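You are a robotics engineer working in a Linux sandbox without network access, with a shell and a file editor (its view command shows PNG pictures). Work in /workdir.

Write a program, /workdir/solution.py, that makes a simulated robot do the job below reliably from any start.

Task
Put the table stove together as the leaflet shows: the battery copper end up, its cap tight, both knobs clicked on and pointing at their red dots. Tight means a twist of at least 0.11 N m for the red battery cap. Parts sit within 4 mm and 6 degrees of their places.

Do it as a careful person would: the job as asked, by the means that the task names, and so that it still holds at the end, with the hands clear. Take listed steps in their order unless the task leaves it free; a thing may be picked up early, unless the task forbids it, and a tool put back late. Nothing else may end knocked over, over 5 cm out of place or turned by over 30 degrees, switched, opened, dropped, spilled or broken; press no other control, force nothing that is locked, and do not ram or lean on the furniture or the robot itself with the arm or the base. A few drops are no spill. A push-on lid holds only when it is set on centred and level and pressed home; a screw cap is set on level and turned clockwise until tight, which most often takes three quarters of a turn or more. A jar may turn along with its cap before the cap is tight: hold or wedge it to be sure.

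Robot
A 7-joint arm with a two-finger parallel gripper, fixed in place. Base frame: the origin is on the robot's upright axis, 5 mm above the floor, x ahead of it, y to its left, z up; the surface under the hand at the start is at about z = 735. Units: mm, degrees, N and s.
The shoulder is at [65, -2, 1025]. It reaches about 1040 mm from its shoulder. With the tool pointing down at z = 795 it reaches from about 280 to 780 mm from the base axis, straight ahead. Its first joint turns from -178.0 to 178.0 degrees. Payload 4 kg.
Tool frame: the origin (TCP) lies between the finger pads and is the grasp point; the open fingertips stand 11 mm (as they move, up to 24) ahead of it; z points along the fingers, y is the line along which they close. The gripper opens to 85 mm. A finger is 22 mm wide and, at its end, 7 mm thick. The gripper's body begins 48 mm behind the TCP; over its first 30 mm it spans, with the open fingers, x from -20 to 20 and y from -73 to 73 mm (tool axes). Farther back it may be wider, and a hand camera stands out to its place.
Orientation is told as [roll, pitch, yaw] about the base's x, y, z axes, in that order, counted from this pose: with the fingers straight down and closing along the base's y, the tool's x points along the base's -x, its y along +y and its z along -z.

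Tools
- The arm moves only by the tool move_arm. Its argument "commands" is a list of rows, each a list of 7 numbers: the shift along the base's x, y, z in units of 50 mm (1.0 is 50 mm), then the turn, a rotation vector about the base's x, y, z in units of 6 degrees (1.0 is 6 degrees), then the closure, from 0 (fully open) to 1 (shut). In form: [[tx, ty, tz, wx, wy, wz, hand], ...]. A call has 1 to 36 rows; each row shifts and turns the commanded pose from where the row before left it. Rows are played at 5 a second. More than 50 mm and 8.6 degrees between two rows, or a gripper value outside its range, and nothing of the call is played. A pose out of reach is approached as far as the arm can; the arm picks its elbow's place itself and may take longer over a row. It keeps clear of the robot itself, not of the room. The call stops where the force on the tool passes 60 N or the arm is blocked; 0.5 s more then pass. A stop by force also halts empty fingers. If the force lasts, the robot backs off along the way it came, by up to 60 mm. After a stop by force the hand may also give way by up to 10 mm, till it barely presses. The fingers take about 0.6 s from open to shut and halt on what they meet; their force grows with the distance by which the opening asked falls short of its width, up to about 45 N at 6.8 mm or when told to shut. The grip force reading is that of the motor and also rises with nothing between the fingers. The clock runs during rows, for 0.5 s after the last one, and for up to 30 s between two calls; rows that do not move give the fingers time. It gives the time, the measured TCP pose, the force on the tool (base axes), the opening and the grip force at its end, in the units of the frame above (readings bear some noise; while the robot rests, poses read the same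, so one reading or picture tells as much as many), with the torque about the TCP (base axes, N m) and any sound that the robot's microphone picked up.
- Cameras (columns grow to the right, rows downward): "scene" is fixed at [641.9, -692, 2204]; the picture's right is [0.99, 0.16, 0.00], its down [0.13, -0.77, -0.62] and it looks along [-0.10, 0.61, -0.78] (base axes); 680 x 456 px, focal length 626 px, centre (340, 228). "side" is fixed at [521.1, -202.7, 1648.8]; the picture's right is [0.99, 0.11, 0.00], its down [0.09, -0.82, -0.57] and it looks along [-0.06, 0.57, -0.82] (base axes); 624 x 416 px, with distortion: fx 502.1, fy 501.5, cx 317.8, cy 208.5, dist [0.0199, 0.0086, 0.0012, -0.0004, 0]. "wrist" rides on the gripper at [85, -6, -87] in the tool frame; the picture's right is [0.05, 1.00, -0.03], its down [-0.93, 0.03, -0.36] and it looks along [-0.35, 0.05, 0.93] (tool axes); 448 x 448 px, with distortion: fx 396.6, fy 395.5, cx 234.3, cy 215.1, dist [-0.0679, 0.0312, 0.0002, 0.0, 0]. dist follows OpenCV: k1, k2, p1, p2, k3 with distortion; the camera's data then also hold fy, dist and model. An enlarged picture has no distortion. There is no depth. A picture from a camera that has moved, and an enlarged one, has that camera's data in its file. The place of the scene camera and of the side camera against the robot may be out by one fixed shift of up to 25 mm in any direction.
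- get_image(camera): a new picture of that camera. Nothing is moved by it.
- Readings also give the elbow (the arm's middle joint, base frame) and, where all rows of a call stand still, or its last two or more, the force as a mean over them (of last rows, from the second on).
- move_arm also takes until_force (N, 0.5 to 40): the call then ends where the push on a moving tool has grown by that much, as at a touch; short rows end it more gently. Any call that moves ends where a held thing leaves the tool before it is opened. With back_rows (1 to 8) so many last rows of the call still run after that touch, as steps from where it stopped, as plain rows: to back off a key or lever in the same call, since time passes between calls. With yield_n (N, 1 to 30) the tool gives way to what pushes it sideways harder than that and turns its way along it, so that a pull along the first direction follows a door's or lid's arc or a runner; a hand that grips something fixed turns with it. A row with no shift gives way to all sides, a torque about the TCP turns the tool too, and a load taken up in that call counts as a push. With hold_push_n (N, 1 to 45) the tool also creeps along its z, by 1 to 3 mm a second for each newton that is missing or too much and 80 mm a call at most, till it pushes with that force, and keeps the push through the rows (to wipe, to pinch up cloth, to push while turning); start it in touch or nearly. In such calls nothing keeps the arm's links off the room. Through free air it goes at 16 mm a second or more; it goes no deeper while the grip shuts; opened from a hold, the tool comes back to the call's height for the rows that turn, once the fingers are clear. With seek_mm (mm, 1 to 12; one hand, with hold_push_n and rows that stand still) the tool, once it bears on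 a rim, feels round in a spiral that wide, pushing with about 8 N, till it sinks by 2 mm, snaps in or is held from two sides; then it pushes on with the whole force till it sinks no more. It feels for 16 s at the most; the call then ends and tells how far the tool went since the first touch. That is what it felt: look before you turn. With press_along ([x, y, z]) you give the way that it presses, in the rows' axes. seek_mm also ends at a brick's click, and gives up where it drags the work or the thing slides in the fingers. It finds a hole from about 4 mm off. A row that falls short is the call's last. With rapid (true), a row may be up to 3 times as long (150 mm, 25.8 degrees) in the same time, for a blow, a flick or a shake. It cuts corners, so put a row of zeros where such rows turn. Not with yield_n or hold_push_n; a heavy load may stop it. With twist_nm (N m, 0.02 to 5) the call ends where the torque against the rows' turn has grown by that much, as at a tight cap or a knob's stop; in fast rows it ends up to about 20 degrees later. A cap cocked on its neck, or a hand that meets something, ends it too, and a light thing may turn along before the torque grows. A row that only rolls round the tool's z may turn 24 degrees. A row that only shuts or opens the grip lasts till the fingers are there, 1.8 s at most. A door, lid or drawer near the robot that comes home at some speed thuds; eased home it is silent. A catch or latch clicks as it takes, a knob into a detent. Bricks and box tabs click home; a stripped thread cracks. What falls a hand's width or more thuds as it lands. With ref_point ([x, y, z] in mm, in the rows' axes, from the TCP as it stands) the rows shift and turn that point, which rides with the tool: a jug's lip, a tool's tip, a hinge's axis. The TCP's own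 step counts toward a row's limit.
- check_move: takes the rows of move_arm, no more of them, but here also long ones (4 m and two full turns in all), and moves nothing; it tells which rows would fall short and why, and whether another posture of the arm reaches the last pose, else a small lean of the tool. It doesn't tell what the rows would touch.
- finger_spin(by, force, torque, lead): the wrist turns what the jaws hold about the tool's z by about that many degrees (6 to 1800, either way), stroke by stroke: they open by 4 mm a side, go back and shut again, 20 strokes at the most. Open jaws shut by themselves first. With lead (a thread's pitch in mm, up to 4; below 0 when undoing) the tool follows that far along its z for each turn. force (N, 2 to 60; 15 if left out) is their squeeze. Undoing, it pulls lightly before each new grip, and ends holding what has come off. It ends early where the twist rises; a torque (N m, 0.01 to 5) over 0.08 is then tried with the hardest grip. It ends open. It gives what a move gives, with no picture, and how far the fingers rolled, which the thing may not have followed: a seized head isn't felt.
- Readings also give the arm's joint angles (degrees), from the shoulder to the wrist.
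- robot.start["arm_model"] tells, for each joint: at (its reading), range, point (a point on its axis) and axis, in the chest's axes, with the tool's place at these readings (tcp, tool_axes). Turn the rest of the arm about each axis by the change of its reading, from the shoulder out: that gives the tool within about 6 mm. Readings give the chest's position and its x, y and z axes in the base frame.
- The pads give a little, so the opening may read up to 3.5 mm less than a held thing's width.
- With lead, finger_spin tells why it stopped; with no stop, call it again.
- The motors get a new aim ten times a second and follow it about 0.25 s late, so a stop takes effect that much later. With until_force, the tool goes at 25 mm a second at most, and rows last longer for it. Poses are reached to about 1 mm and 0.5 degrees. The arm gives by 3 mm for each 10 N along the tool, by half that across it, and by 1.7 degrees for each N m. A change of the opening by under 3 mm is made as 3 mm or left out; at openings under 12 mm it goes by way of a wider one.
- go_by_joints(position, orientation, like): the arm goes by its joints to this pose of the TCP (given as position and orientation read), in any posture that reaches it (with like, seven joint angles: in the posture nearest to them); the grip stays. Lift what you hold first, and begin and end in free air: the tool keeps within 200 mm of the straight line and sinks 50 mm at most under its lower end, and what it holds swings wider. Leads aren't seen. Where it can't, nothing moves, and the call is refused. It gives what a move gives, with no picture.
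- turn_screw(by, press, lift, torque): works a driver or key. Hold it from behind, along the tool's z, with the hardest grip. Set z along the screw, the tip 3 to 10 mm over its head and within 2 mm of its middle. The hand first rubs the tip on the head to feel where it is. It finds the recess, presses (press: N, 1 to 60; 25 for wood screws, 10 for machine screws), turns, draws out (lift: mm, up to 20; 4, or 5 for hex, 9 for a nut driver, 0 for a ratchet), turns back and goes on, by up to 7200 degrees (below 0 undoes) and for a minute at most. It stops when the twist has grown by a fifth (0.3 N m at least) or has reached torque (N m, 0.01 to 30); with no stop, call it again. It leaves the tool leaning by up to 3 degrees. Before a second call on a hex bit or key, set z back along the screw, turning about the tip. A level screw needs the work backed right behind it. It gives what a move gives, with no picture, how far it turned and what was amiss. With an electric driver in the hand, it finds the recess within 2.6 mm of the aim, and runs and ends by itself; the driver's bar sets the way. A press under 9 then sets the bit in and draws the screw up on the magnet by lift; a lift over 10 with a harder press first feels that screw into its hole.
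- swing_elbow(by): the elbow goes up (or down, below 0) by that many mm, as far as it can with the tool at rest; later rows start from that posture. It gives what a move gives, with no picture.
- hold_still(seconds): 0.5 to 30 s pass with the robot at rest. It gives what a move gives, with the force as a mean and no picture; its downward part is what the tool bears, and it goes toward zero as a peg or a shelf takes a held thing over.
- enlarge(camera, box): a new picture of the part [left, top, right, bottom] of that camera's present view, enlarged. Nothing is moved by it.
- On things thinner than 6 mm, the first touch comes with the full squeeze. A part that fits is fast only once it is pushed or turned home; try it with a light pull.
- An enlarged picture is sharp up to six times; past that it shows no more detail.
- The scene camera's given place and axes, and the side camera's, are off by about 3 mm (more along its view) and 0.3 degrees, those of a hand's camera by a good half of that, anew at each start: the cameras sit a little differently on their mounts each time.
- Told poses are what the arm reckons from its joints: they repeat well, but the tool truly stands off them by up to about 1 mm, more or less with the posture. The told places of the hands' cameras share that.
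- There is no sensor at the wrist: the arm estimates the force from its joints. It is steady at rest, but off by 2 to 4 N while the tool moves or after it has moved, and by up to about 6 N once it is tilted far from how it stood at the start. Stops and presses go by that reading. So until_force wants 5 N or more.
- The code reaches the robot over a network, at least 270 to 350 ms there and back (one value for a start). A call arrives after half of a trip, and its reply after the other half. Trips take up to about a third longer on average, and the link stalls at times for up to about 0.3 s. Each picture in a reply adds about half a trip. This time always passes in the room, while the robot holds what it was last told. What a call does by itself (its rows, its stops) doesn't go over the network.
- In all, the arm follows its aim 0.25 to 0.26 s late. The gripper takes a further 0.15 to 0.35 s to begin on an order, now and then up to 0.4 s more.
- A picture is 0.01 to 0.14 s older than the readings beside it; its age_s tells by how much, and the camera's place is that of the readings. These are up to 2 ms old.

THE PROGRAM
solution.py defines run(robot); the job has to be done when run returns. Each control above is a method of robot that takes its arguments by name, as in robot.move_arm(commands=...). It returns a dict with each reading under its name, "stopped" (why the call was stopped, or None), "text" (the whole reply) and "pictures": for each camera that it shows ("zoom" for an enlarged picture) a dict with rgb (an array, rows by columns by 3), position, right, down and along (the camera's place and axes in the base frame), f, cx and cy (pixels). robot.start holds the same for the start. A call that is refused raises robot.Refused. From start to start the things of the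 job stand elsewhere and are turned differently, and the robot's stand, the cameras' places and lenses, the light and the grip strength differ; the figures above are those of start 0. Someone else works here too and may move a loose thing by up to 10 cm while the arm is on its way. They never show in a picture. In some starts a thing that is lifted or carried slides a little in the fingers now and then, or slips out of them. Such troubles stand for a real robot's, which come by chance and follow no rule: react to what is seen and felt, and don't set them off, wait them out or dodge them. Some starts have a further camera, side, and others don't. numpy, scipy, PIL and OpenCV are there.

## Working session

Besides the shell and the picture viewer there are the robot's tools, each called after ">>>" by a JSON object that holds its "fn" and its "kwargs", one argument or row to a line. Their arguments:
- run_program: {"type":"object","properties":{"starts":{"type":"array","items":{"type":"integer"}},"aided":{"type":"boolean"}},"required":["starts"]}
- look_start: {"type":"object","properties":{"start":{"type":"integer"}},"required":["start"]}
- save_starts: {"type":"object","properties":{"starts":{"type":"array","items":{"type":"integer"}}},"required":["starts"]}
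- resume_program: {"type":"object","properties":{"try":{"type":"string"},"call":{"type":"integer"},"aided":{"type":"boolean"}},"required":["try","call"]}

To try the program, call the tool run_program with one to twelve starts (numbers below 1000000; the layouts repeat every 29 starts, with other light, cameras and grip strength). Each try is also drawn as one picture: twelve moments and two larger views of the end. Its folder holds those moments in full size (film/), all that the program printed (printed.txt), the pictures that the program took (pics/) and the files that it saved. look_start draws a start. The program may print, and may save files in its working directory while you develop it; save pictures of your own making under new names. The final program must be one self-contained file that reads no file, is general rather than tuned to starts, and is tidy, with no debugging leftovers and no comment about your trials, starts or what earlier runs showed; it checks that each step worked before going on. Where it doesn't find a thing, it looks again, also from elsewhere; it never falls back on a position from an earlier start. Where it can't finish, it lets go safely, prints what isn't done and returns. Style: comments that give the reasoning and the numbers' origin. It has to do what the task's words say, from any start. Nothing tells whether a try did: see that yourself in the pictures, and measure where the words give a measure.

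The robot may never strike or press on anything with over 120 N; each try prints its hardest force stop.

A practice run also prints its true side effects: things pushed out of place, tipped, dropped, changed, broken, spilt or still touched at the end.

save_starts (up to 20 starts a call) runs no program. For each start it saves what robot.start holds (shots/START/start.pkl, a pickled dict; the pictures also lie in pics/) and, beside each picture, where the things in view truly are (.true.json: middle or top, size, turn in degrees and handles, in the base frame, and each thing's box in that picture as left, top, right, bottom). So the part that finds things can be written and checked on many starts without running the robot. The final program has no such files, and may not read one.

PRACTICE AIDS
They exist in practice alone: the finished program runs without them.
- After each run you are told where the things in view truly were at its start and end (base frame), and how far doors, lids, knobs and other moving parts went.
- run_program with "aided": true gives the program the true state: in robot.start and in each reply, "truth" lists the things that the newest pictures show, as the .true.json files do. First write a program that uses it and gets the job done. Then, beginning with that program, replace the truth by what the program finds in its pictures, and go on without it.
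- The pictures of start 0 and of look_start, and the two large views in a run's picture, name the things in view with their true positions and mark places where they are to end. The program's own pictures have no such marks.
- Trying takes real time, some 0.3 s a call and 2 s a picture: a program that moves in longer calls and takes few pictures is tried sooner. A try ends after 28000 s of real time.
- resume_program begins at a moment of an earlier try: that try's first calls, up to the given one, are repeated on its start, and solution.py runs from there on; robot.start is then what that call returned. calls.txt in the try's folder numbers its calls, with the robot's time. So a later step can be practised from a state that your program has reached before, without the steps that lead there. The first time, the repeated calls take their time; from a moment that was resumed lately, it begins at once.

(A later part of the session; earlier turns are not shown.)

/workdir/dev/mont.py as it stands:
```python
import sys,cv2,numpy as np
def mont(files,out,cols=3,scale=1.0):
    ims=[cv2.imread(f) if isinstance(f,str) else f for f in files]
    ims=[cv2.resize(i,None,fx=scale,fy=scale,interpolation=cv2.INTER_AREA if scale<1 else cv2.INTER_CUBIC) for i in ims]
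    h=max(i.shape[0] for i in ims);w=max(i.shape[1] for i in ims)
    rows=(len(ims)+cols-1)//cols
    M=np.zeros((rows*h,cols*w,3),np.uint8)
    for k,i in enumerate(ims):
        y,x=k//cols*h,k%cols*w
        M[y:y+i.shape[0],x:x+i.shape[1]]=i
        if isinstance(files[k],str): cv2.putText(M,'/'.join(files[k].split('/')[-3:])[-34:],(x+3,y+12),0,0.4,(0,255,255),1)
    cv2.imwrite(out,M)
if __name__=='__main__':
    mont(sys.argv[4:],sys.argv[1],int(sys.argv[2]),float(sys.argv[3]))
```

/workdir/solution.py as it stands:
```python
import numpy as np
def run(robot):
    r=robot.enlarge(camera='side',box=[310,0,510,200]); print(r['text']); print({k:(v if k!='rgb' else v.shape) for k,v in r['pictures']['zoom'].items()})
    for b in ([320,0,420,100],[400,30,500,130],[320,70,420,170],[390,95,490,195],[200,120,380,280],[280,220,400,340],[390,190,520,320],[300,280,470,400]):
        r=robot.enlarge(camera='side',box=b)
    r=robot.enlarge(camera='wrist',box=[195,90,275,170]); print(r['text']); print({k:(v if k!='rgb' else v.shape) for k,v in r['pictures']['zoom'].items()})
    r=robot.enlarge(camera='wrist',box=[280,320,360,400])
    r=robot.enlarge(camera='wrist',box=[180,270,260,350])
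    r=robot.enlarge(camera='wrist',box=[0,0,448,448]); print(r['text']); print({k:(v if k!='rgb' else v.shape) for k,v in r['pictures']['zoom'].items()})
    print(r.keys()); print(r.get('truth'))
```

>>> {"fn": "run_program", "kwargs": {
  "starts": [0],
  "aided": true
}}

```text
start 0: the program ran to its end; ended at 7 s after 13 calls; force stops 0; side effects: none; picture: runs/003_start0/film.png
truly, at the start (base frame, mm): table stove middle [391.0, 444.0, 775.0], turned -42.0 degrees; drip bowl middle [2.0, 669.0, 751.0], turned -124.0 degrees; large burner head middle [321.0, 735.0, 744.0], turned -135.0 degrees; large flame ring middle [219.0, 573.0, 750.0], turned -161.0 degrees; large burner lid middle [115.0, 548.0, 751.0], turned -47.0 degrees; iron pot stand middle [171.0, 742.0, 772.0], turned 111.0 degrees; drip bowl middle [699.0, 192.0, 751.0], turned -109.0 degrees; small burner head middle [654.0, 443.0, 749.0], turned 157.0 degrees; small flame ring middle [581.0, 329.0, 750.0], turned 68.0 degrees; small burner lid middle [564.0, 246.0, 751.0], turned -76.0 degrees; iron pot stand middle [793.0, 336.0, 769.0], turned -44.0 degrees; battery middle [496.0, 167.0, 768.0], turned -118.0 degrees; stove knob middle [156.0, 425.0, 747.0], turned 130.0 degrees; stove knob middle [447.0, 203.0, 756.0], turned -161.0 degrees; red battery cap middle [609.0, 101.0, 755.0], turned 139.0 degrees; green draining board middle [136.0, 631.0, 739.0], turned -45.0 degrees
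truly, at the end (base frame, mm): table stove middle [391.0, 444.0, 775.0], turned -42.0 degrees; drip bowl middle [2.0, 669.0, 751.0], turned -124.0 degrees; large burner head middle [321.0, 735.0, 744.0], turned -135.0 degrees; large flame ring middle [219.0, 573.0, 750.0], turned -161.0 degrees; large burner lid middle [115.0, 548.0, 751.0], turned -47.0 degrees; iron pot stand middle [171.0, 742.0, 772.0], turned 111.0 degrees; drip bowl middle [699.0, 192.0, 751.0], turned -109.0 degrees; small burner head middle [654.0, 443.0, 749.0], turned 157.0 degrees; small flame ring middle [581.0, 329.0, 750.0], turned 68.0 degrees; small burner lid middle [564.0, 246.0, 751.0], turned -76.0 degrees; iron pot stand middle [793.0, 336.0, 769.0], turned -44.0 degrees; battery middle [496.0, 167.0, 768.0], turned -118.0 degrees; stove knob middle [156.0, 425.0, 747.0], turned 130.0 degrees; stove knob middle [447.0, 203.0, 756.0], turned -161.0 degrees; red battery cap middle [609.0, 101.0, 755.0], turned 139.0 degrees; green draining board middle [136.0, 631.0, 739.0], turned -45.0 degrees
, -0.9344]), 'f': 382.6, 'cx': 234.3, 'cy': 214.9, 'age_s': 0.025, 'rgb': (448, 448, 3)}
dict_keys(['stopped', 'text', '0.96 times; it has an f, cx and cy of its own', 'truth', 'pictures'])
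[{'name': 'table stove', 'centre': [391.0, 444.0, 775.0], 'size': [306.0, 226.0, 80.0], 'yaw': -42.0, 'tilt': 0, 'foot_top_z': [735.0, 815.0]}, {'name': 'drip bowl', 'centre': [2.0, 669.0, 751.0], 'size': [99.0, 99.0, 14.0], 'yaw': -124.0, 'tilt': 0, 'foot_top_z': [744.0, 759.0]}, {'name': 'large burner head', 'centre': [321.0, 735.0, 744.0], 'size': [54.0, 54.0, 18.0], 'yaw': -135.0, 'tilt': 0, 'foot_top_z': [735.0, 753.0]}, {'name': 'large flame ring', 'centre': [219.0, 573.0, 750.0], 'size': [54.0, 54.0, 11.0], 'yaw': -161.0, 'tilt': 0, 'foot_top_z': [744.0, 756.0]}, {'name': 'large burner lid', 'centre': [115.0, 548.0, 751.0], 'size': [55.0, 55.0, 14.0], 'yaw': -47.0, 'tilt': 0, 'foot_top_z': [744.0, 758.0]}, {'name': 'iron pot stand', 'centre': [171.0, 742.0, 772.0], 'size': [119.0, 119.0, 55.0], 'yaw': 111.0, 'tilt': 0, 'foot_top_z': [744.0, 800.0]}, {'name': 'drip bowl', 'centre': [699.0, 192.0, 751.0], 'size': [99.0, 99.0, 14.0], 'yaw': -109.0, 'tilt': 0, 'foot_top_z': [744.0, 759.0]}, {'name': 'small burner head', 'centre': [654.0, 443.0, 749.0], 'size': [42.0, 42.0, 18.0], 'yaw': 157.0, 'tilt': 16, 'foot_top_z': [733.0, 765.0]}, {'name': 'small flame ring', 'centre': [581.0, 329.0, 750.0], 'size': [42.0, 42.0, 11.0], 'yaw': 68.0, 'tilt': 0, 'foot_top_z': [744.0, 756.0]}, {'name': 'small burner lid', 'centre': [564.0, 246.0, 751.0], 'size': [44.0, 44.0, 14.0], 'yaw': -76.0, 'tilt': 0, 'foot_top_z': [744.0, 758.0]}, {'name': 'iron pot stand', 'centre': [793.0, 336.0, 769.0], 'size': [119.0, 119.0, 55.0], 'yaw': -44.0, 'tilt': 7, 'foot_top_z': [734.0, 804.0]}, {'name': 'battery', 'centre': [496.0, 167.0, 768.0], 'size': [13.0, 13.0, 48.0], 'yaw': -118.0, 'tilt': 0, 'foot_top_z': [744.0, 792.0]}, {'name': 'stove knob', 'centre': [156.0, 425.0, 747.0], 'size': [33.0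, 33.0, 24.0], 'yaw': 130.0, 'tilt': 0, 'foot_top_z': [735.0, 759.0]}, {'name': 'stove knob', 'centre': [447.0, 203.0, 756.0], 'size': [33.0, 33.0, 24.0], 'yaw': -161.0, 'tilt': 0, 'foot_top_z': [744.0, 769.0]}, {'name': 'red battery cap', 'centre': [609.0, 101.0, 755.0], 'size': [30.0, 30.0, 21.0], 'yaw': 139.0, 'tilt': 0, 'foot_top_z': [744.0, 765.0]}, {'name': 'green draining board', 'centre': [136.0, 631.0, 739.0], 'size': [274.0, 305.0, 10.0], 'yaw': -45.0, 'tilt': 0, 'foot_top_z': [735.0, 744.0]}]
```

```bash
cd /workdir; ls -R runs/003_start0; cut -c1-600 runs/003_start0/printed.txt | head -20; cat runs/003_start0/calls.txt; python3 dev/mont.py /tmp/a.png 4 1 runs/003_start0/pics/*zoom*.png
```

```text
runs/003_start0:
calls.txt
film
film.png
pics
printed.txt
solution.py

runs/003_start0/film:
00_0s.png
01_0s.png
02_0s.png
03_5s.png
04_5s.png
05_5s.png
06_5s.png
07_5s.png
08_5s.png
09_7s.png
10_7s.png
11_7s.png

runs/003_start0/pics:
000_scene.json
000_scene.png
000_side.json
000_side.png
000_wrist.json
000_wrist.png
001_zoom.json
001_zoom.png
002_zoom.json
002_zoom.png
003_zoom.json
003_zoom.png
004_zoom.json
004_zoom.png
005_zoom.json
005_zoom.png
006_zoom.json
006_zoom.png
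007_zoom.json
007_zoom.png
008_zoom.json
008_zoom.png
009_zoom.json
009_zoom.png
010_zoom.json
010_zoom.png
012_zoom.json
012_zoom.png
013_zoom.json
013_zoom.png
014_zoom.json
014_zoom.png
2.07 times; it has an f, cx and cy of its own
{'position': array([ 521.1, -202.7, 1648.8]), 'right': array([0.9941, 0.1089, 0.    ]), 'down': array([ 0.0895, -0.8169, -0.5699]), 'along': array([-0.062 ,  0.5665, -0.8217]), 'f': 1040.4, 'cx': 121.4, 'cy': 431.4, 'age_s': 0.069, 'rgb': (414, 624, 3)}
5.52 times; it has an f, cx and cy of its own
{'position': array([ 105. ,  412.3, 1086.4]), 'right': array([-0.0456,  0.9985,  0.0293]), 'down': array([0.9344, 0.0322, 0.3549]), 'along': array([ 0.3534,  0.0436, -0.9344]), 'f': 2190.0, 'cx': 219.8, 'cy': 698.0, 'age_s': 0.051, 'rgb': (448, 448, 3)}
0.96 times; it has an f, cx and cy of its own
{'position': array([ 105. ,  412.3, 1086.4]), 'right': array([-0.0456,  0.9985,  0.0293]), 'down': array([0.9344, 0.0322, 0.3549]), 'along': array([ 0.3534,  0.0436, -0.9344]), 'f': 382.6, 'cx': 234.3, 'cy': 214.9, 'age_s': 0.025, 'rgb': (448, 448, 3)}
dict_keys(['stopped', 'text', '0.96 times; it has an f, cx and cy of its own', 'truth', 'pictures'])
[{'name': 'table stove', 'centre': [391.0, 444.0, 775.0], 'size': [306.0, 226.0, 80.0], 'yaw': -42.0, 'tilt': 0, 'foot_top_z': [735.0, 815.0]}, {'name': 'drip bowl', 'centre': [2.0, 669.0, 751.0], 'size': [99.0, 99.0, 14.0], 'yaw': -124.0, 'tilt': 0, 'foot_top_z': [744.0, 759.0]}, {'name': 'large burner head', 'centre': [321.0, 735.0, 744.0], 'size': [54.0, 54.0, 18.0], 'yaw': -135.0, 'tilt': 0, 'foot_top_z': [735.0, 753.0]}, {'name': 'large flame ring', 'centre': [219.0, 573.0, 750.0], 'size': [54.0, 54.0, 11.0], 'yaw': -161.0, 'tilt': 0, 'foot_top_z': [744.0, 756.0]}, {'name': 'large burner 
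1 0.2 s enlarge
2 0.9 s enlarge
3 1.4 s enlarge
4 2.1 s enlarge
5 2.6 s enlarge
6 3.2 s enlarge
7 3.7 s enlarge
8 4.3 s enlarge
9 4.8 s enlarge
10 5.4 s enlarge
11 6.0 s enlarge
12 6.5 s enlarge
13 7.1 s enlarge
```

View /tmp/a.png

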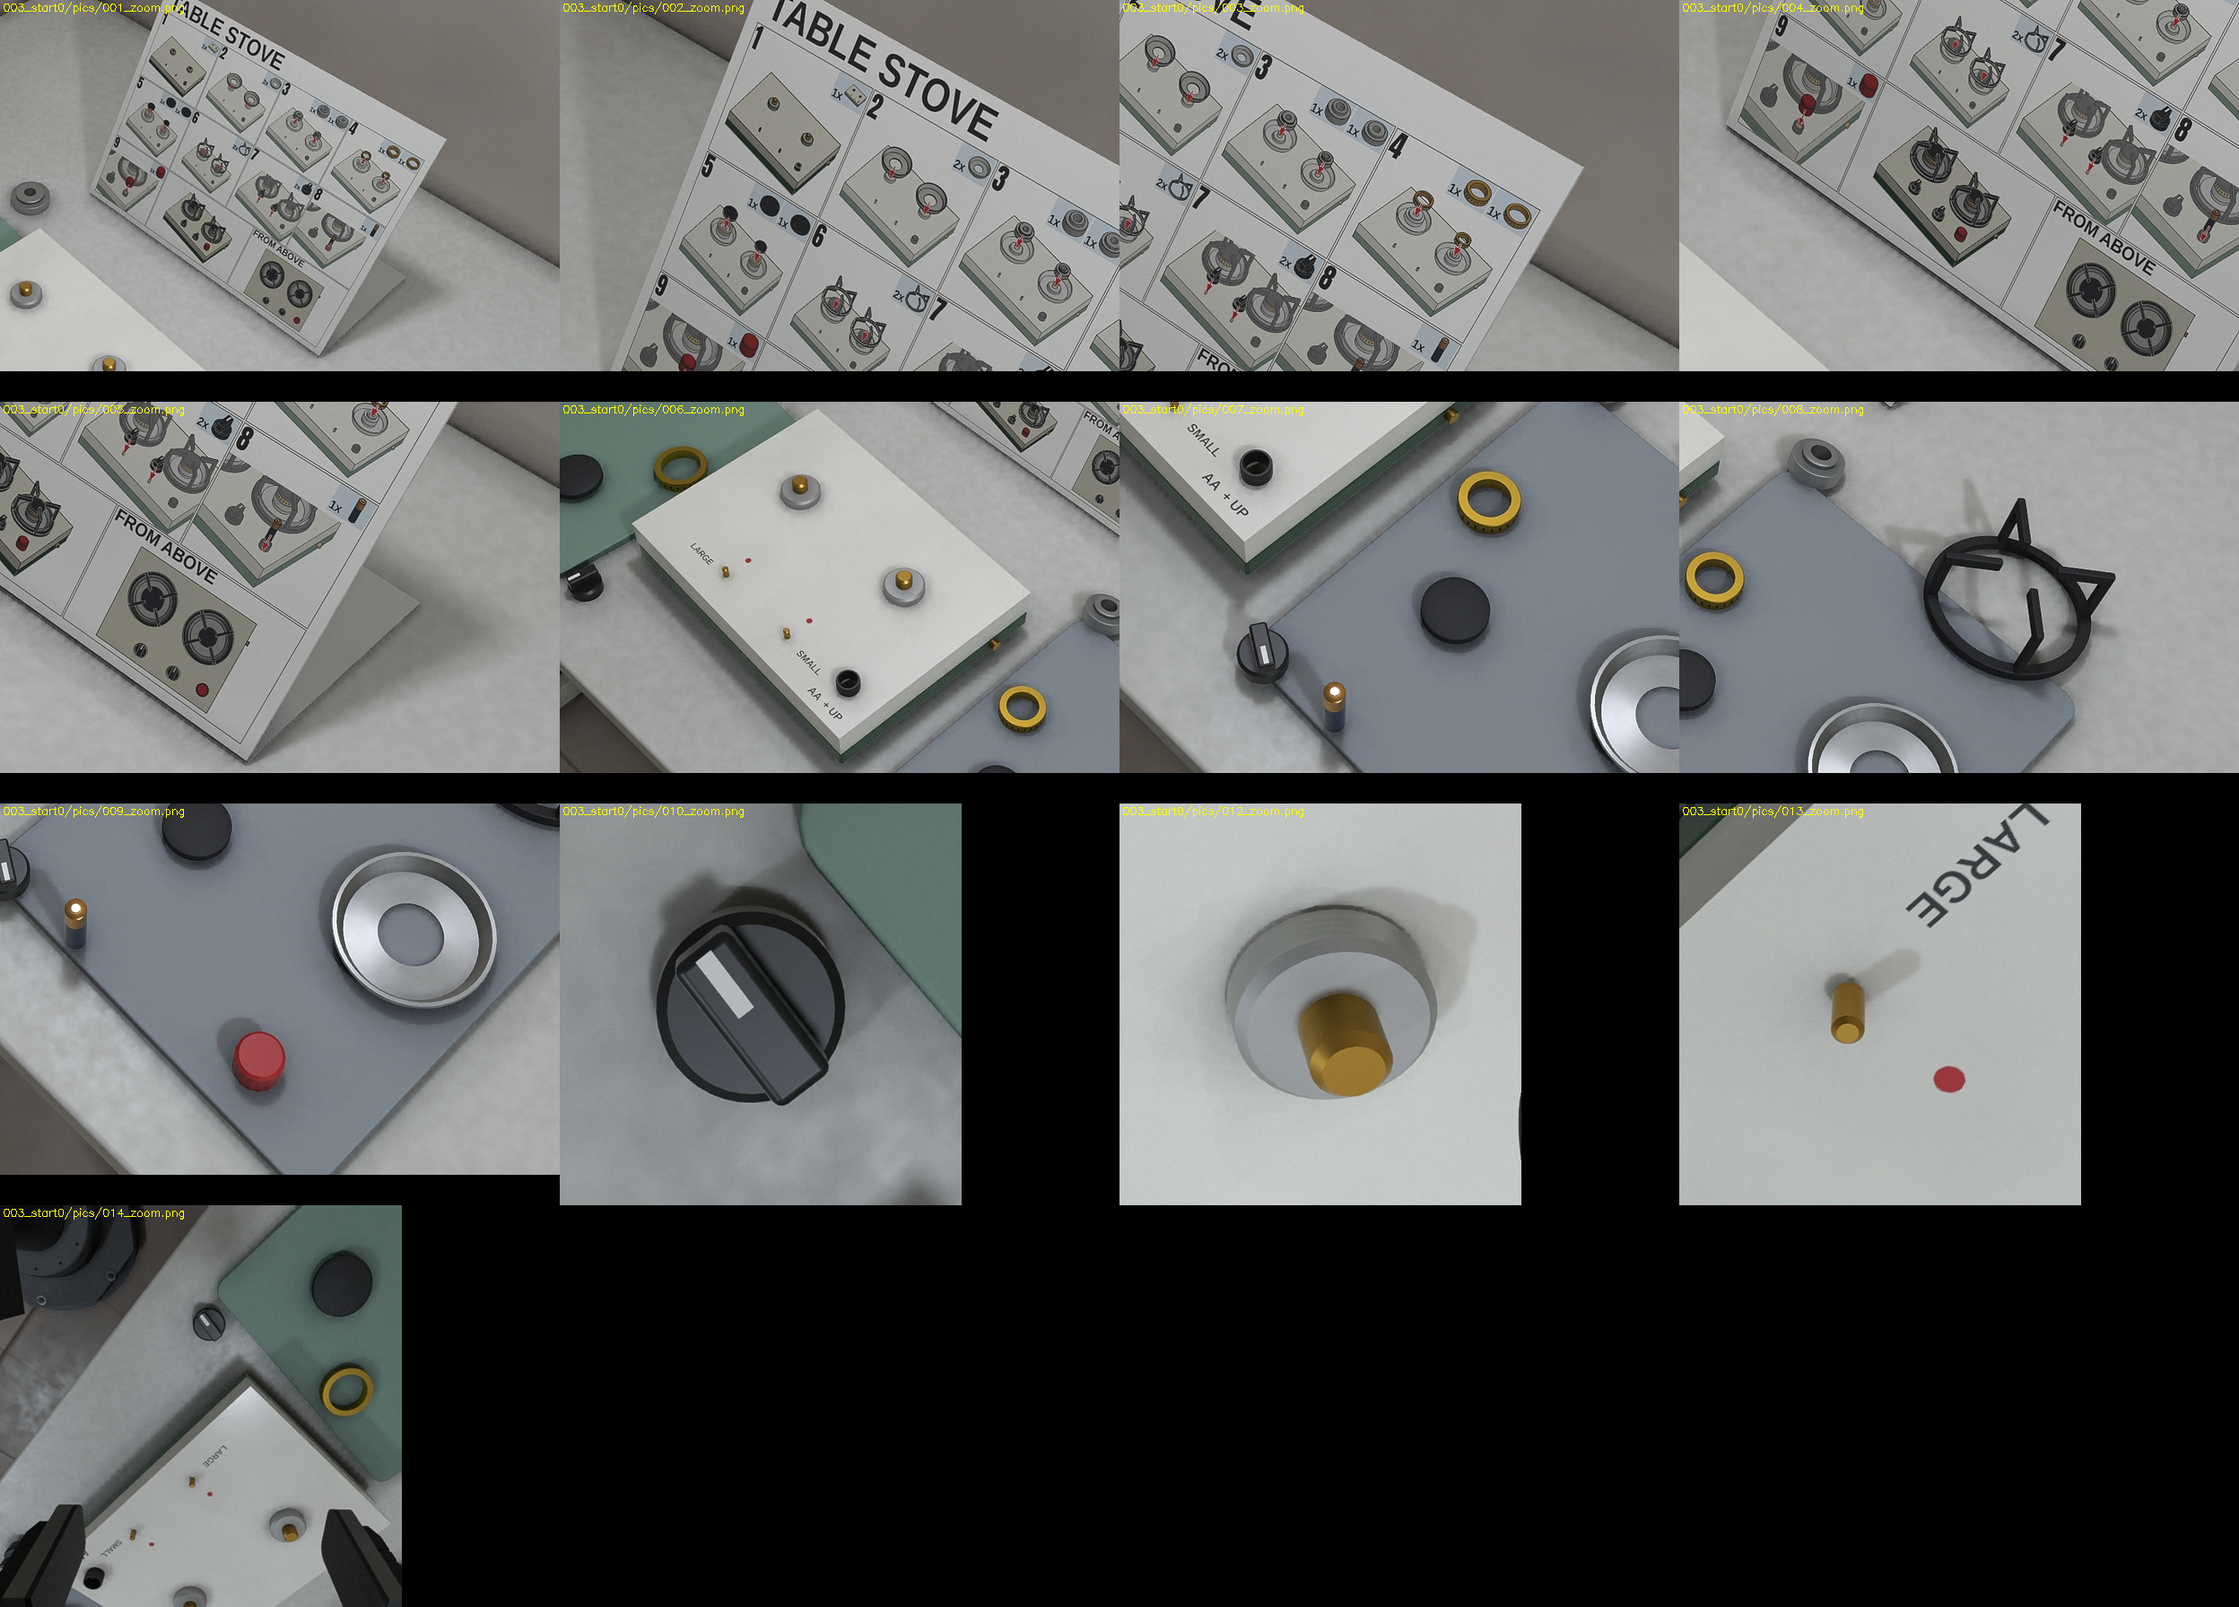

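```bash
cd /workdir; cat > dev/x_base.py <<'E'
import numpy as np, cv2, pickle, time
from scipy.spatial.transform import Rotation as Rot
DOWN=np.diag([-1.,1,-1])
def Rz(a): return Rot.from_euler('z',a,degrees=True).as_matrix()
def Ry(a): return Rot.from_euler('y',a,degrees=True).as_matrix()
def Rx(a): return Rot.from_euler('x',a,degrees=True).as_matrix()
def wrap(a): return (a+180)%360-180
def azim(p): return np.degrees(np.arctan2(p[1],p[0]-60))
class A:
    def __init__(s,robot):
        s.r=robot; s.take(robot.start); s.g=0.; s.log=[]
    def take(s,r):
        s.last=r; s.p=np.array(r['position']); s.R=Rot.from_euler('xyz',r['orientation'],degrees=True).as_matrix(); s.q=np.array(r['joint angles'])
        if 'wrist' in r.get('pictures',{}): s.pic=r['pictures']['wrist']
        return r
    def say(s,tag=''):
        r=s.last
        print(tag,{k:v for k,v in r.items() if k not in('pictures','text','truth','elbow','chest position','chest axes','arm_model')},list(r.get('pictures',{})))
    def go(s,p,yaw=None,R=None,g=None,step=45,hold=0,**kw):
        p=np.array(p,float)
        if g is not None: s.g=g
        y0=np.degrees(np.arctan2(-s.R[0,1],s.R[1,1]))
        if R is None: R=s.R if yaw is None else Rz(yaw)
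        y1=np.degrees(np.arctan2(-R[0,1],R[1,1]))
        j1=wrap(y1-azim(p)+180)
        j0=s.q[6]+wrap(y0-azim(s.p)+180-s.q[6])
        dy=j1-j0+azim(p)-azim(s.p)
        if yaw is None and abs(wrap(y1-y0))<1: dy=wrap(dy)
        T0=Rz(-y0)@s.R;T1=Rz(-y1)@R
        dt=Rot.from_matrix(T1@T0.T).as_rotvec()
        n=int(max(1,np.ceil(np.linalg.norm(p-s.p)/step),np.ceil((abs(dy)+np.degrees(np.linalg.norm(dt)))/8)))
        Rs=[Rz(y0+dy*k/n)@Rot.from_rotvec(dt*k/n).as_matrix()@T0 for k in range(n+1)]
        rows=[[*((p-s.p)/n/50),*(Rot.from_matrix(Rs[k+1]@Rs[k].T).as_rotvec(degrees=True)/6),s.g] for k in range(n)]+[[0]*6+[s.g]]*hold
        rows=[[float(v) for v in r] for r in rows]
        for k in range(0,len(rows),36):
            r=s.take(s.r.move_arm(commands=rows[k:k+36],**kw))
            if r['stopped']: break
        return r
    def grip(s,g,n=1):
        s.g=g
        return s.take(s.r.move_arm(commands=[[0]*6+[g]]*n))
    def zoom(s,P,rad,tag,cam='wrist'):
        c=s.r.get_image(camera=cam)['pictures'][cam] if cam=='wrist' else s.r.start['pictures'][cam]
        d=np.array(P)-c['position']; z=d@c['along']
        u=c['cx']+c['f']*(d@c['right'])/z; v=c['cy']+c['f']*(d@c['down'])/z; h=max(c['f']*rad/z,20)
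        H,W=c['rgb'].shape[:2]
        h=min(h,H/2); u=np.clip(u,h,W-h); v=np.clip(v,h,H-h)
        r=s.r.enlarge(camera=cam,box=[int(u-h),int(v-h),int(u+h),int(v+h)])
        s.log.append(dict(tag=tag,zoom=dict(r['pictures']['zoom']),full=dict(c),p=s.p,R=s.R,q=s.q,truth=r.get('truth')))
    def save(s): pickle.dump(s.log,open('log.pkl','wb'))
E
cat dev/x_base.py > solution.py; cat >> solution.py <<'E'
def run(robot):
    a=A(robot); T=robot.start['truth']
    st=T[0]; c=np.array(st['centre']); 
    t0=time.time()
    for yaw in (0,-90,-180,-270):
        P=c+[0,0,15]; R=Rz(yaw)
        a.go(P+R@[-40,0,260],yaw=yaw); a.say(f'{P+R@[-40,0,260]}'); print(time.time()-t0)
        a.zoom(P,200,'stove')
        Rs=Rz(st['yaw'])
        for nm,q in (('jetL',(-72,30,25)),('jetS',(72,30,25)),('spL',(-45,-70,20)),('spS',(45,-70,20)),('well',(115,-70,20))):
            a.zoom(c+Rs@q,35,nm)
    print(a.last['text'])
    for t in T[1:15]:
        P=np.array(t['centre'])
        for dy,tilt in ((-90,0),(-40,-35)):
            R=Rz(azim(P)+dy)@Ry(tilt)
            a.go(P+R@[0,0,130+(60 if tilt else 0)],R=R); a.say(t['name'])
            a.zoom(P,max(t['size'])*0.62,t['name'])
    a.save()
E
```

```text
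(no output)
```

>>> {"fn": "run_program", "kwargs": {
  "starts": [0],
  "aided": true
}}

```text
start 0: the program ran to its end; ended at 173 s after 136 calls; force stops 0; side effects: none; picture: runs/004_start0/film.png
truly, at the start (base frame, mm): table stove middle [391.0, 444.0, 775.0], turned -42.0 degrees; drip bowl middle [2.0, 669.0, 751.0], turned -124.0 degrees; large burner head middle [321.0, 735.0, 744.0], turned -135.0 degrees; large flame ring middle [219.0, 573.0, 750.0], turned -161.0 degrees; large burner lid middle [115.0, 548.0, 751.0], turned -47.0 degrees; iron pot stand middle [171.0, 742.0, 772.0], turned 111.0 degrees; drip bowl middle [699.0, 192.0, 751.0], turned -109.0 degrees; small burner head middle [654.0, 443.0, 749.0], turned 157.0 degrees; small flame ring middle [581.0, 329.0, 750.0], turned 68.0 degrees; small burner lid middle [564.0, 246.0, 751.0], turned -76.0 degrees; iron pot stand middle [793.0, 336.0, 769.0], turned -44.0 degrees; battery middle [496.0, 167.0, 768.0], turned -118.0 degrees; stove knob middle [156.0, 425.0, 747.0], turned 130.0 degrees; stove knob middle [447.0, 203.0, 756.0], turned -161.0 degrees; red battery cap middle [609.0, 101.0, 755.0], turned 139.0 degrees; green draining board middle [136.0, 631.0, 739.0], turned -45.0 degrees
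truly, at the end (base frame, mm): table stove middle [391.0, 444.0, 775.0], turned -42.0 degrees; drip bowl middle [2.0, 669.0, 751.0], turned -124.0 degrees; large burner head middle [321.0, 735.0, 744.0], turned -135.0 degrees; large flame ring middle [219.0, 573.0, 750.0], turned -161.0 degrees; large burner lid middle [115.0, 548.0, 751.0], turned -47.0 degrees; iron pot stand middle [171.0, 742.0, 772.0], turned 111.0 degrees; drip bowl middle [699.0, 192.0, 751.0], turned -109.0 degrees; small burner head middle [654.0, 443.0, 749.0], turned 157.0 degrees; small flame ring middle [581.0, 329.0, 750.0], turned 68.0 degrees; small burner lid middle [564.0, 246.0, 751.0], turned -76.0 degrees; iron pot stand middle [793.0, 336.0, 769.0], turned -44.0 degrees; battery middle [496.0, 167.0, 768.0], turned -118.0 degrees; stove knob middle [156.0, 425.0, 747.0], turned 130.0 degrees; stove knob middle [447.0, 203.0, 756.0], turned -161.0 degrees; red battery cap middle [609.0, 101.0, 755.0], turned 139.0 degrees; grey draining board middle [636.0, 235.0, 739.0], turned -41.0 degrees
[393.0, 202.4, 922.3], 'orientation': [-0.3, -34.7, -18.8], 'force': [-0.6, -0.6, -0.4], 'torque': [0.27, -0.28, -0.02], 'finger_gap': 85.1, 'gripper_force': 0.1, 'joint angles': [82.4, 17.7, 31.3, 127.2, 44.9, 34.8, 71.0], "joints allow a turn about the tool's z of": [80.0, -110.0]} []
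stove knob {'stopped': None, 'time_s': 143.9, 'position': [156.8, 425.6, 876.6], 'orientation': [0.1, -0.5, -12.9], 'force': [-2.6, -0.6, 0.3], 'torque': [0.16, -0.39, 0.01], 'finger_gap': 85.1, 'gripper_force': 0.0, 'joint angles': [79.0, 28.4, 2.3, 103.2, -0.8, 48.3, 90.7], "joints allow a turn about the tool's z of": [110.0, -140.0]} []
stove knob {'stopped': None, 'time_s': 149.8, 'position': [71.5, 360.6, 902.8], 'orientation': [-0.1, -33.4, 35.7], 'force': [-1.0, 0.5, 0.9], 'torque': [0.02, -0.2, 0.01], 'finger_gap': 85.1, 'gripper_force': 0.0, 'joint angles': [79.5, 24.2, -46.4, 129.5, 66.9, 57.2, 41.7], 'out of reach, approached as far as the arm can': "row 11 (row 11: the arm would meet the robot's body; short by 5.0 mm and 2.0 degrees)", "joints allow a turn about the tool's z of": [0.0, -140.0]} []
stove knob {'stopped': None, 'time_s': 156.1, 'position': [446.9, 203.1, 885.9], 'orientation': [0.0, -0.1, -62.4], 'force': [-1.1, 0.1, 0.1], 'torque': [-0.03, -0.15, -0.02], 'finger_gap': 85.1, 'gripper_force': 0.1, 'joint angles': [7.2, 31.4, -29.9, 101.3, 19.3, 52.4, 72.2], "joints allow a turn about the tool's z of": [320.0, -140.0]} []
stove knob {'stopped': None, 'time_s': 161.1, 'position': [341.7, 224.9, 910.8], 'orientation': [0.3, -34.9, -12.7], 'force': [-1.1, 1.0, 1.3], 'torque': [-0.06, -0.15, -0.11], 'finger_gap': 85.1, 'gripper_force': 0.0, 'joint angles': [43.5, 18.6, -29.2, 130.8, 63.9, 50.1, 45.8], "joints allow a turn about the tool's z of": [230.0, -140.0]} []
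red battery cap {'stopped': None, 'time_s': 166.3, 'position': [608.6, 102.5, 885.1], 'orientation': [-0.2, -0.1, -79.5], 'force': [-1.1, 0.2, -0.3], 'torque': [0.01, -0.26, -0.02], 'finger_gap': 85.1, 'gripper_force': 0.0, 'joint angles': [-1.5, 44.1, -22.8, 75.0, 17.5, 64.6, 77.4], "joints allow a turn about the tool's z of": [300.0, -120.0]} []
red battery cap {'stopped': None, 'time_s': 171.3, 'position': [514.6, 154.1, 909.7], 'orientation': [0.1, -34.9, -29.6], 'force': [-0.5, 1.4, 0.7], 'torque': [-0.02, -0.07, -0.17], 'finger_gap': 85.1, 'gripper_force': 0.1, 'joint angles': [26.6, 27.0, -16.2, 113.7, 62.3, 46.3, 62.5], "joints allow a turn about the tool's z of": [360.0, -120.0]} []
```

```bash
cd /workdir; cut -c1-520 runs/004_start0/printed.txt | head -24; grep -o "'out of reach[^}]*" runs/004_start0/printed.txt|cut -c1-200; ls runs/004_start0; python3 - <<'E'
import pickle,sys,cv2
sys.path.insert(0,'dev')
from mont import mont
L=pickle.load(open('runs/004_start0/log.pkl','rb'))
ims=[l['zoom']['rgb'][:,:,::-1].copy() for l in L]
mont(ims[:24],'/tmp/a.png',6,0.7);mont(ims[24:],'/tmp/b.png',6,0.75)
E
```

```text
[ 351.  444. 1050.] {'stopped': None, 'time_s': 1.5, 'position': [351.5, 443.3, 1050.3], 'orientation': [0.0, 0.2, 0.1], 'force': [-0.7, -1.2, -1.0], 'torque': [0.11, -0.11, -0.08], 'finger_gap': 85.1, 'gripper_force': 0.0, 'joint angles': [57.9, 31.2, 2.9, 63.5, -1.7, 85.6, 124.7], "joints allow a turn about the tool's z of": [330.0, -60.0]} []
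0.7159101963043213
[ 391.  484. 1050.] {'stopped': None, 'time_s': 11.7, 'position': [390.6, 484.2, 1049.3], 'orientation': [0.0, -0.3, -90.3], 'force': [-0.2, -0.3, 0.1], 'torque': [0.04, -0.03, -0.07], 'finger_gap': 85.1, 'gripper_force': 0.0, 'joint angles': [63.9, 40.9, 21.2, 47.5, -13.5, 93.7, 41.3], "joints allow a turn about the tool's z of": [230.0, -150.0]} []
9.136858224868774
[ 431.  444. 1050.] {'stopped': None, 'time_s': 21.7, 'position': [431.7, 444.5, 1051.0], 'orientation': [-0.3, 0.2, -180.0], 'force': [-1.8, 0.7, 0.7], 'torque': [-0.2, -0.23, 0.07], 'finger_gap': 85.1, 'gripper_force': 0.0, 'joint angles': [65.6, 41.2, 39.0, 50.9, -24.7, 94.2, -36.3], "joints allow a turn about the tool's z of": [150.0, -230.0]} []
17.629056453704834
[ 391.  404. 1050.] {'stopped': None, 'time_s': 32.0, 'position': [390.5, 403.7, 1050.1], 'orientation': [0.4, -0.3, 90.2], 'force': [-1.8, -0.5, -0.4], 'torque': [-0.01, -0.28, 0.03], 'finger_gap': 85.1, 'gripper_force': 0.1, 'joint angles': [80.3, 38.0, 61.5, 67.3, -33.2, 92.1, -116.0], "joints allow a turn about the tool's z of": [70.0, -320.0]} []
26.32121181488037
time_s: 32.0
position: [390.5, 403.7, 1050.1]
orientation: [0.4, -0.3, 90.2]
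force: [-1.8, -0.5, -0.4]
torque: [-0.01, -0.28, 0.03]
finger_gap: 85.1
gripper_force: 0.1
joint angles: [80.3, 38.0, 61.5, 67.3, -33.2, 92.1, -116.0]
elbow: [112.9, 258.1, 1353.0]
joints allow a turn about the tool's z of: [70.0, -320.0]
chest position: [-0.1, -0.0, 1024.9]
chest axes: [[1.0, 0.0, 0.0], [0.0, 1.0, 0.0], [0.0, 0.0, 1.0]]
drip bowl {'stopped': None, 'time_s': 46.7, 'position': [1.6, 669.9, 882.0], 'orientation': [-0.2, -0.2, 5.0], 'force': [-0.4, 1.2, -0.5], 'torque': [-0.25, -0.13, -0.16], 'finger_gap': 85.1, 'gripper_force': 0.0, 'joint angles': [93.5, 59.7, -4.8, 38.8, 4.4, 81.8, 88.4], "joints allow a turn about the tool's z of": [280.0, -90.0]} []
drip bowl {'stopped': None, 'time_s': 52.2, 'position': [-60.5, 579.7, 906.7], 'orientation': [0.3, -34.8, 55.1], 'force': [0.2, 0.5, -1.4], 'torque': [-0.02, -0.16, 0.03], 'finger_gap': 85.1, 'gripper_force': 0.0, 'joint angles': [100.8, 39.1, -25.6, 93.6, 64.3, 53.3, 73.7], "joints allow a turn about the tool's z of": [30.0, -100.0]} []
large burner head {'stopped': None, 'time_s': 57.1, 'position': [239.5, 700.7, 880.3], 'orientation': [0.1, -7.3, -3.5], 'force': [-1.7, -1.7, 0.7], 'torque': [0.28, -0.23, 0.04], 'finger_gap': 85.1, 'gripper_force': 0.0, 'joint angles': [78.3, 76.8, -25.1, 2.2, 32.3, 100.2, 98.6], 'out of reach, approached as far as the arm can': 'row 12 (row 12: joint 4 at its end (1 is at the shoulder); short by 30.0 mm and 6.0 degrees)', "joints allow a turn about the tool's z of": [270.0, -70.0]} []
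large burner head {'stopped': None, 'time_s': 60.9, 'position': [226.7, 680.0, 900.1], 'orientation': [0.0, -35.1, 30.2], 'force': [-1.1, -1.2, 0.7], 'torque': [0.18, -0.28, 0.03], 'finger_gap': 85.1, 'gripper_force': 0.1, 'joint angles': [82.9, 49.2, -11.7, 69.9, 50.7, 53.2, 92.3], "joints allow a turn about the tool's z of": [250.0, -90.0]} []
'out of reach, approached as far as the arm can': 'row 12 (row 12: joint 4 at its end (1 is at the shoulder); short by 30.0 mm and 6.0 degrees)', "joints allow a turn about the tool's z of": [270.0, -
'out of reach, approached as far as the arm can': 'row 10 (row 10: joint 4 at its end (1 is at the shoulder); short by 11.0 mm and 2.0 degrees)', "joints allow a turn about the tool's z of": [270.0, -
'out of reach, approached as far as the arm can': 'row 9 (row 9: joint 4 at its end (1 is at the shoulder); short by 26.0 mm and 5.0 degrees)', "joints allow a turn about the tool's z of": [270.0, -80
'out of reach, approached as far as the arm can': 'row 9 (row 9: joint 4 at its end (1 is at the shoulder); short by 27.0 mm and 5.0 degrees)', "joints allow a turn about the tool's z of": [270.0, -70
'out of reach, approached as far as the arm can': "row 11 (row 11: the arm would meet the robot's body; short by 5.0 mm and 2.0 degrees)", "joints allow a turn about the tool's z of": [0.0, -140.0]
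calls.txt
film
film.png
log.pkl
pics
printed.txt
solution.py
```

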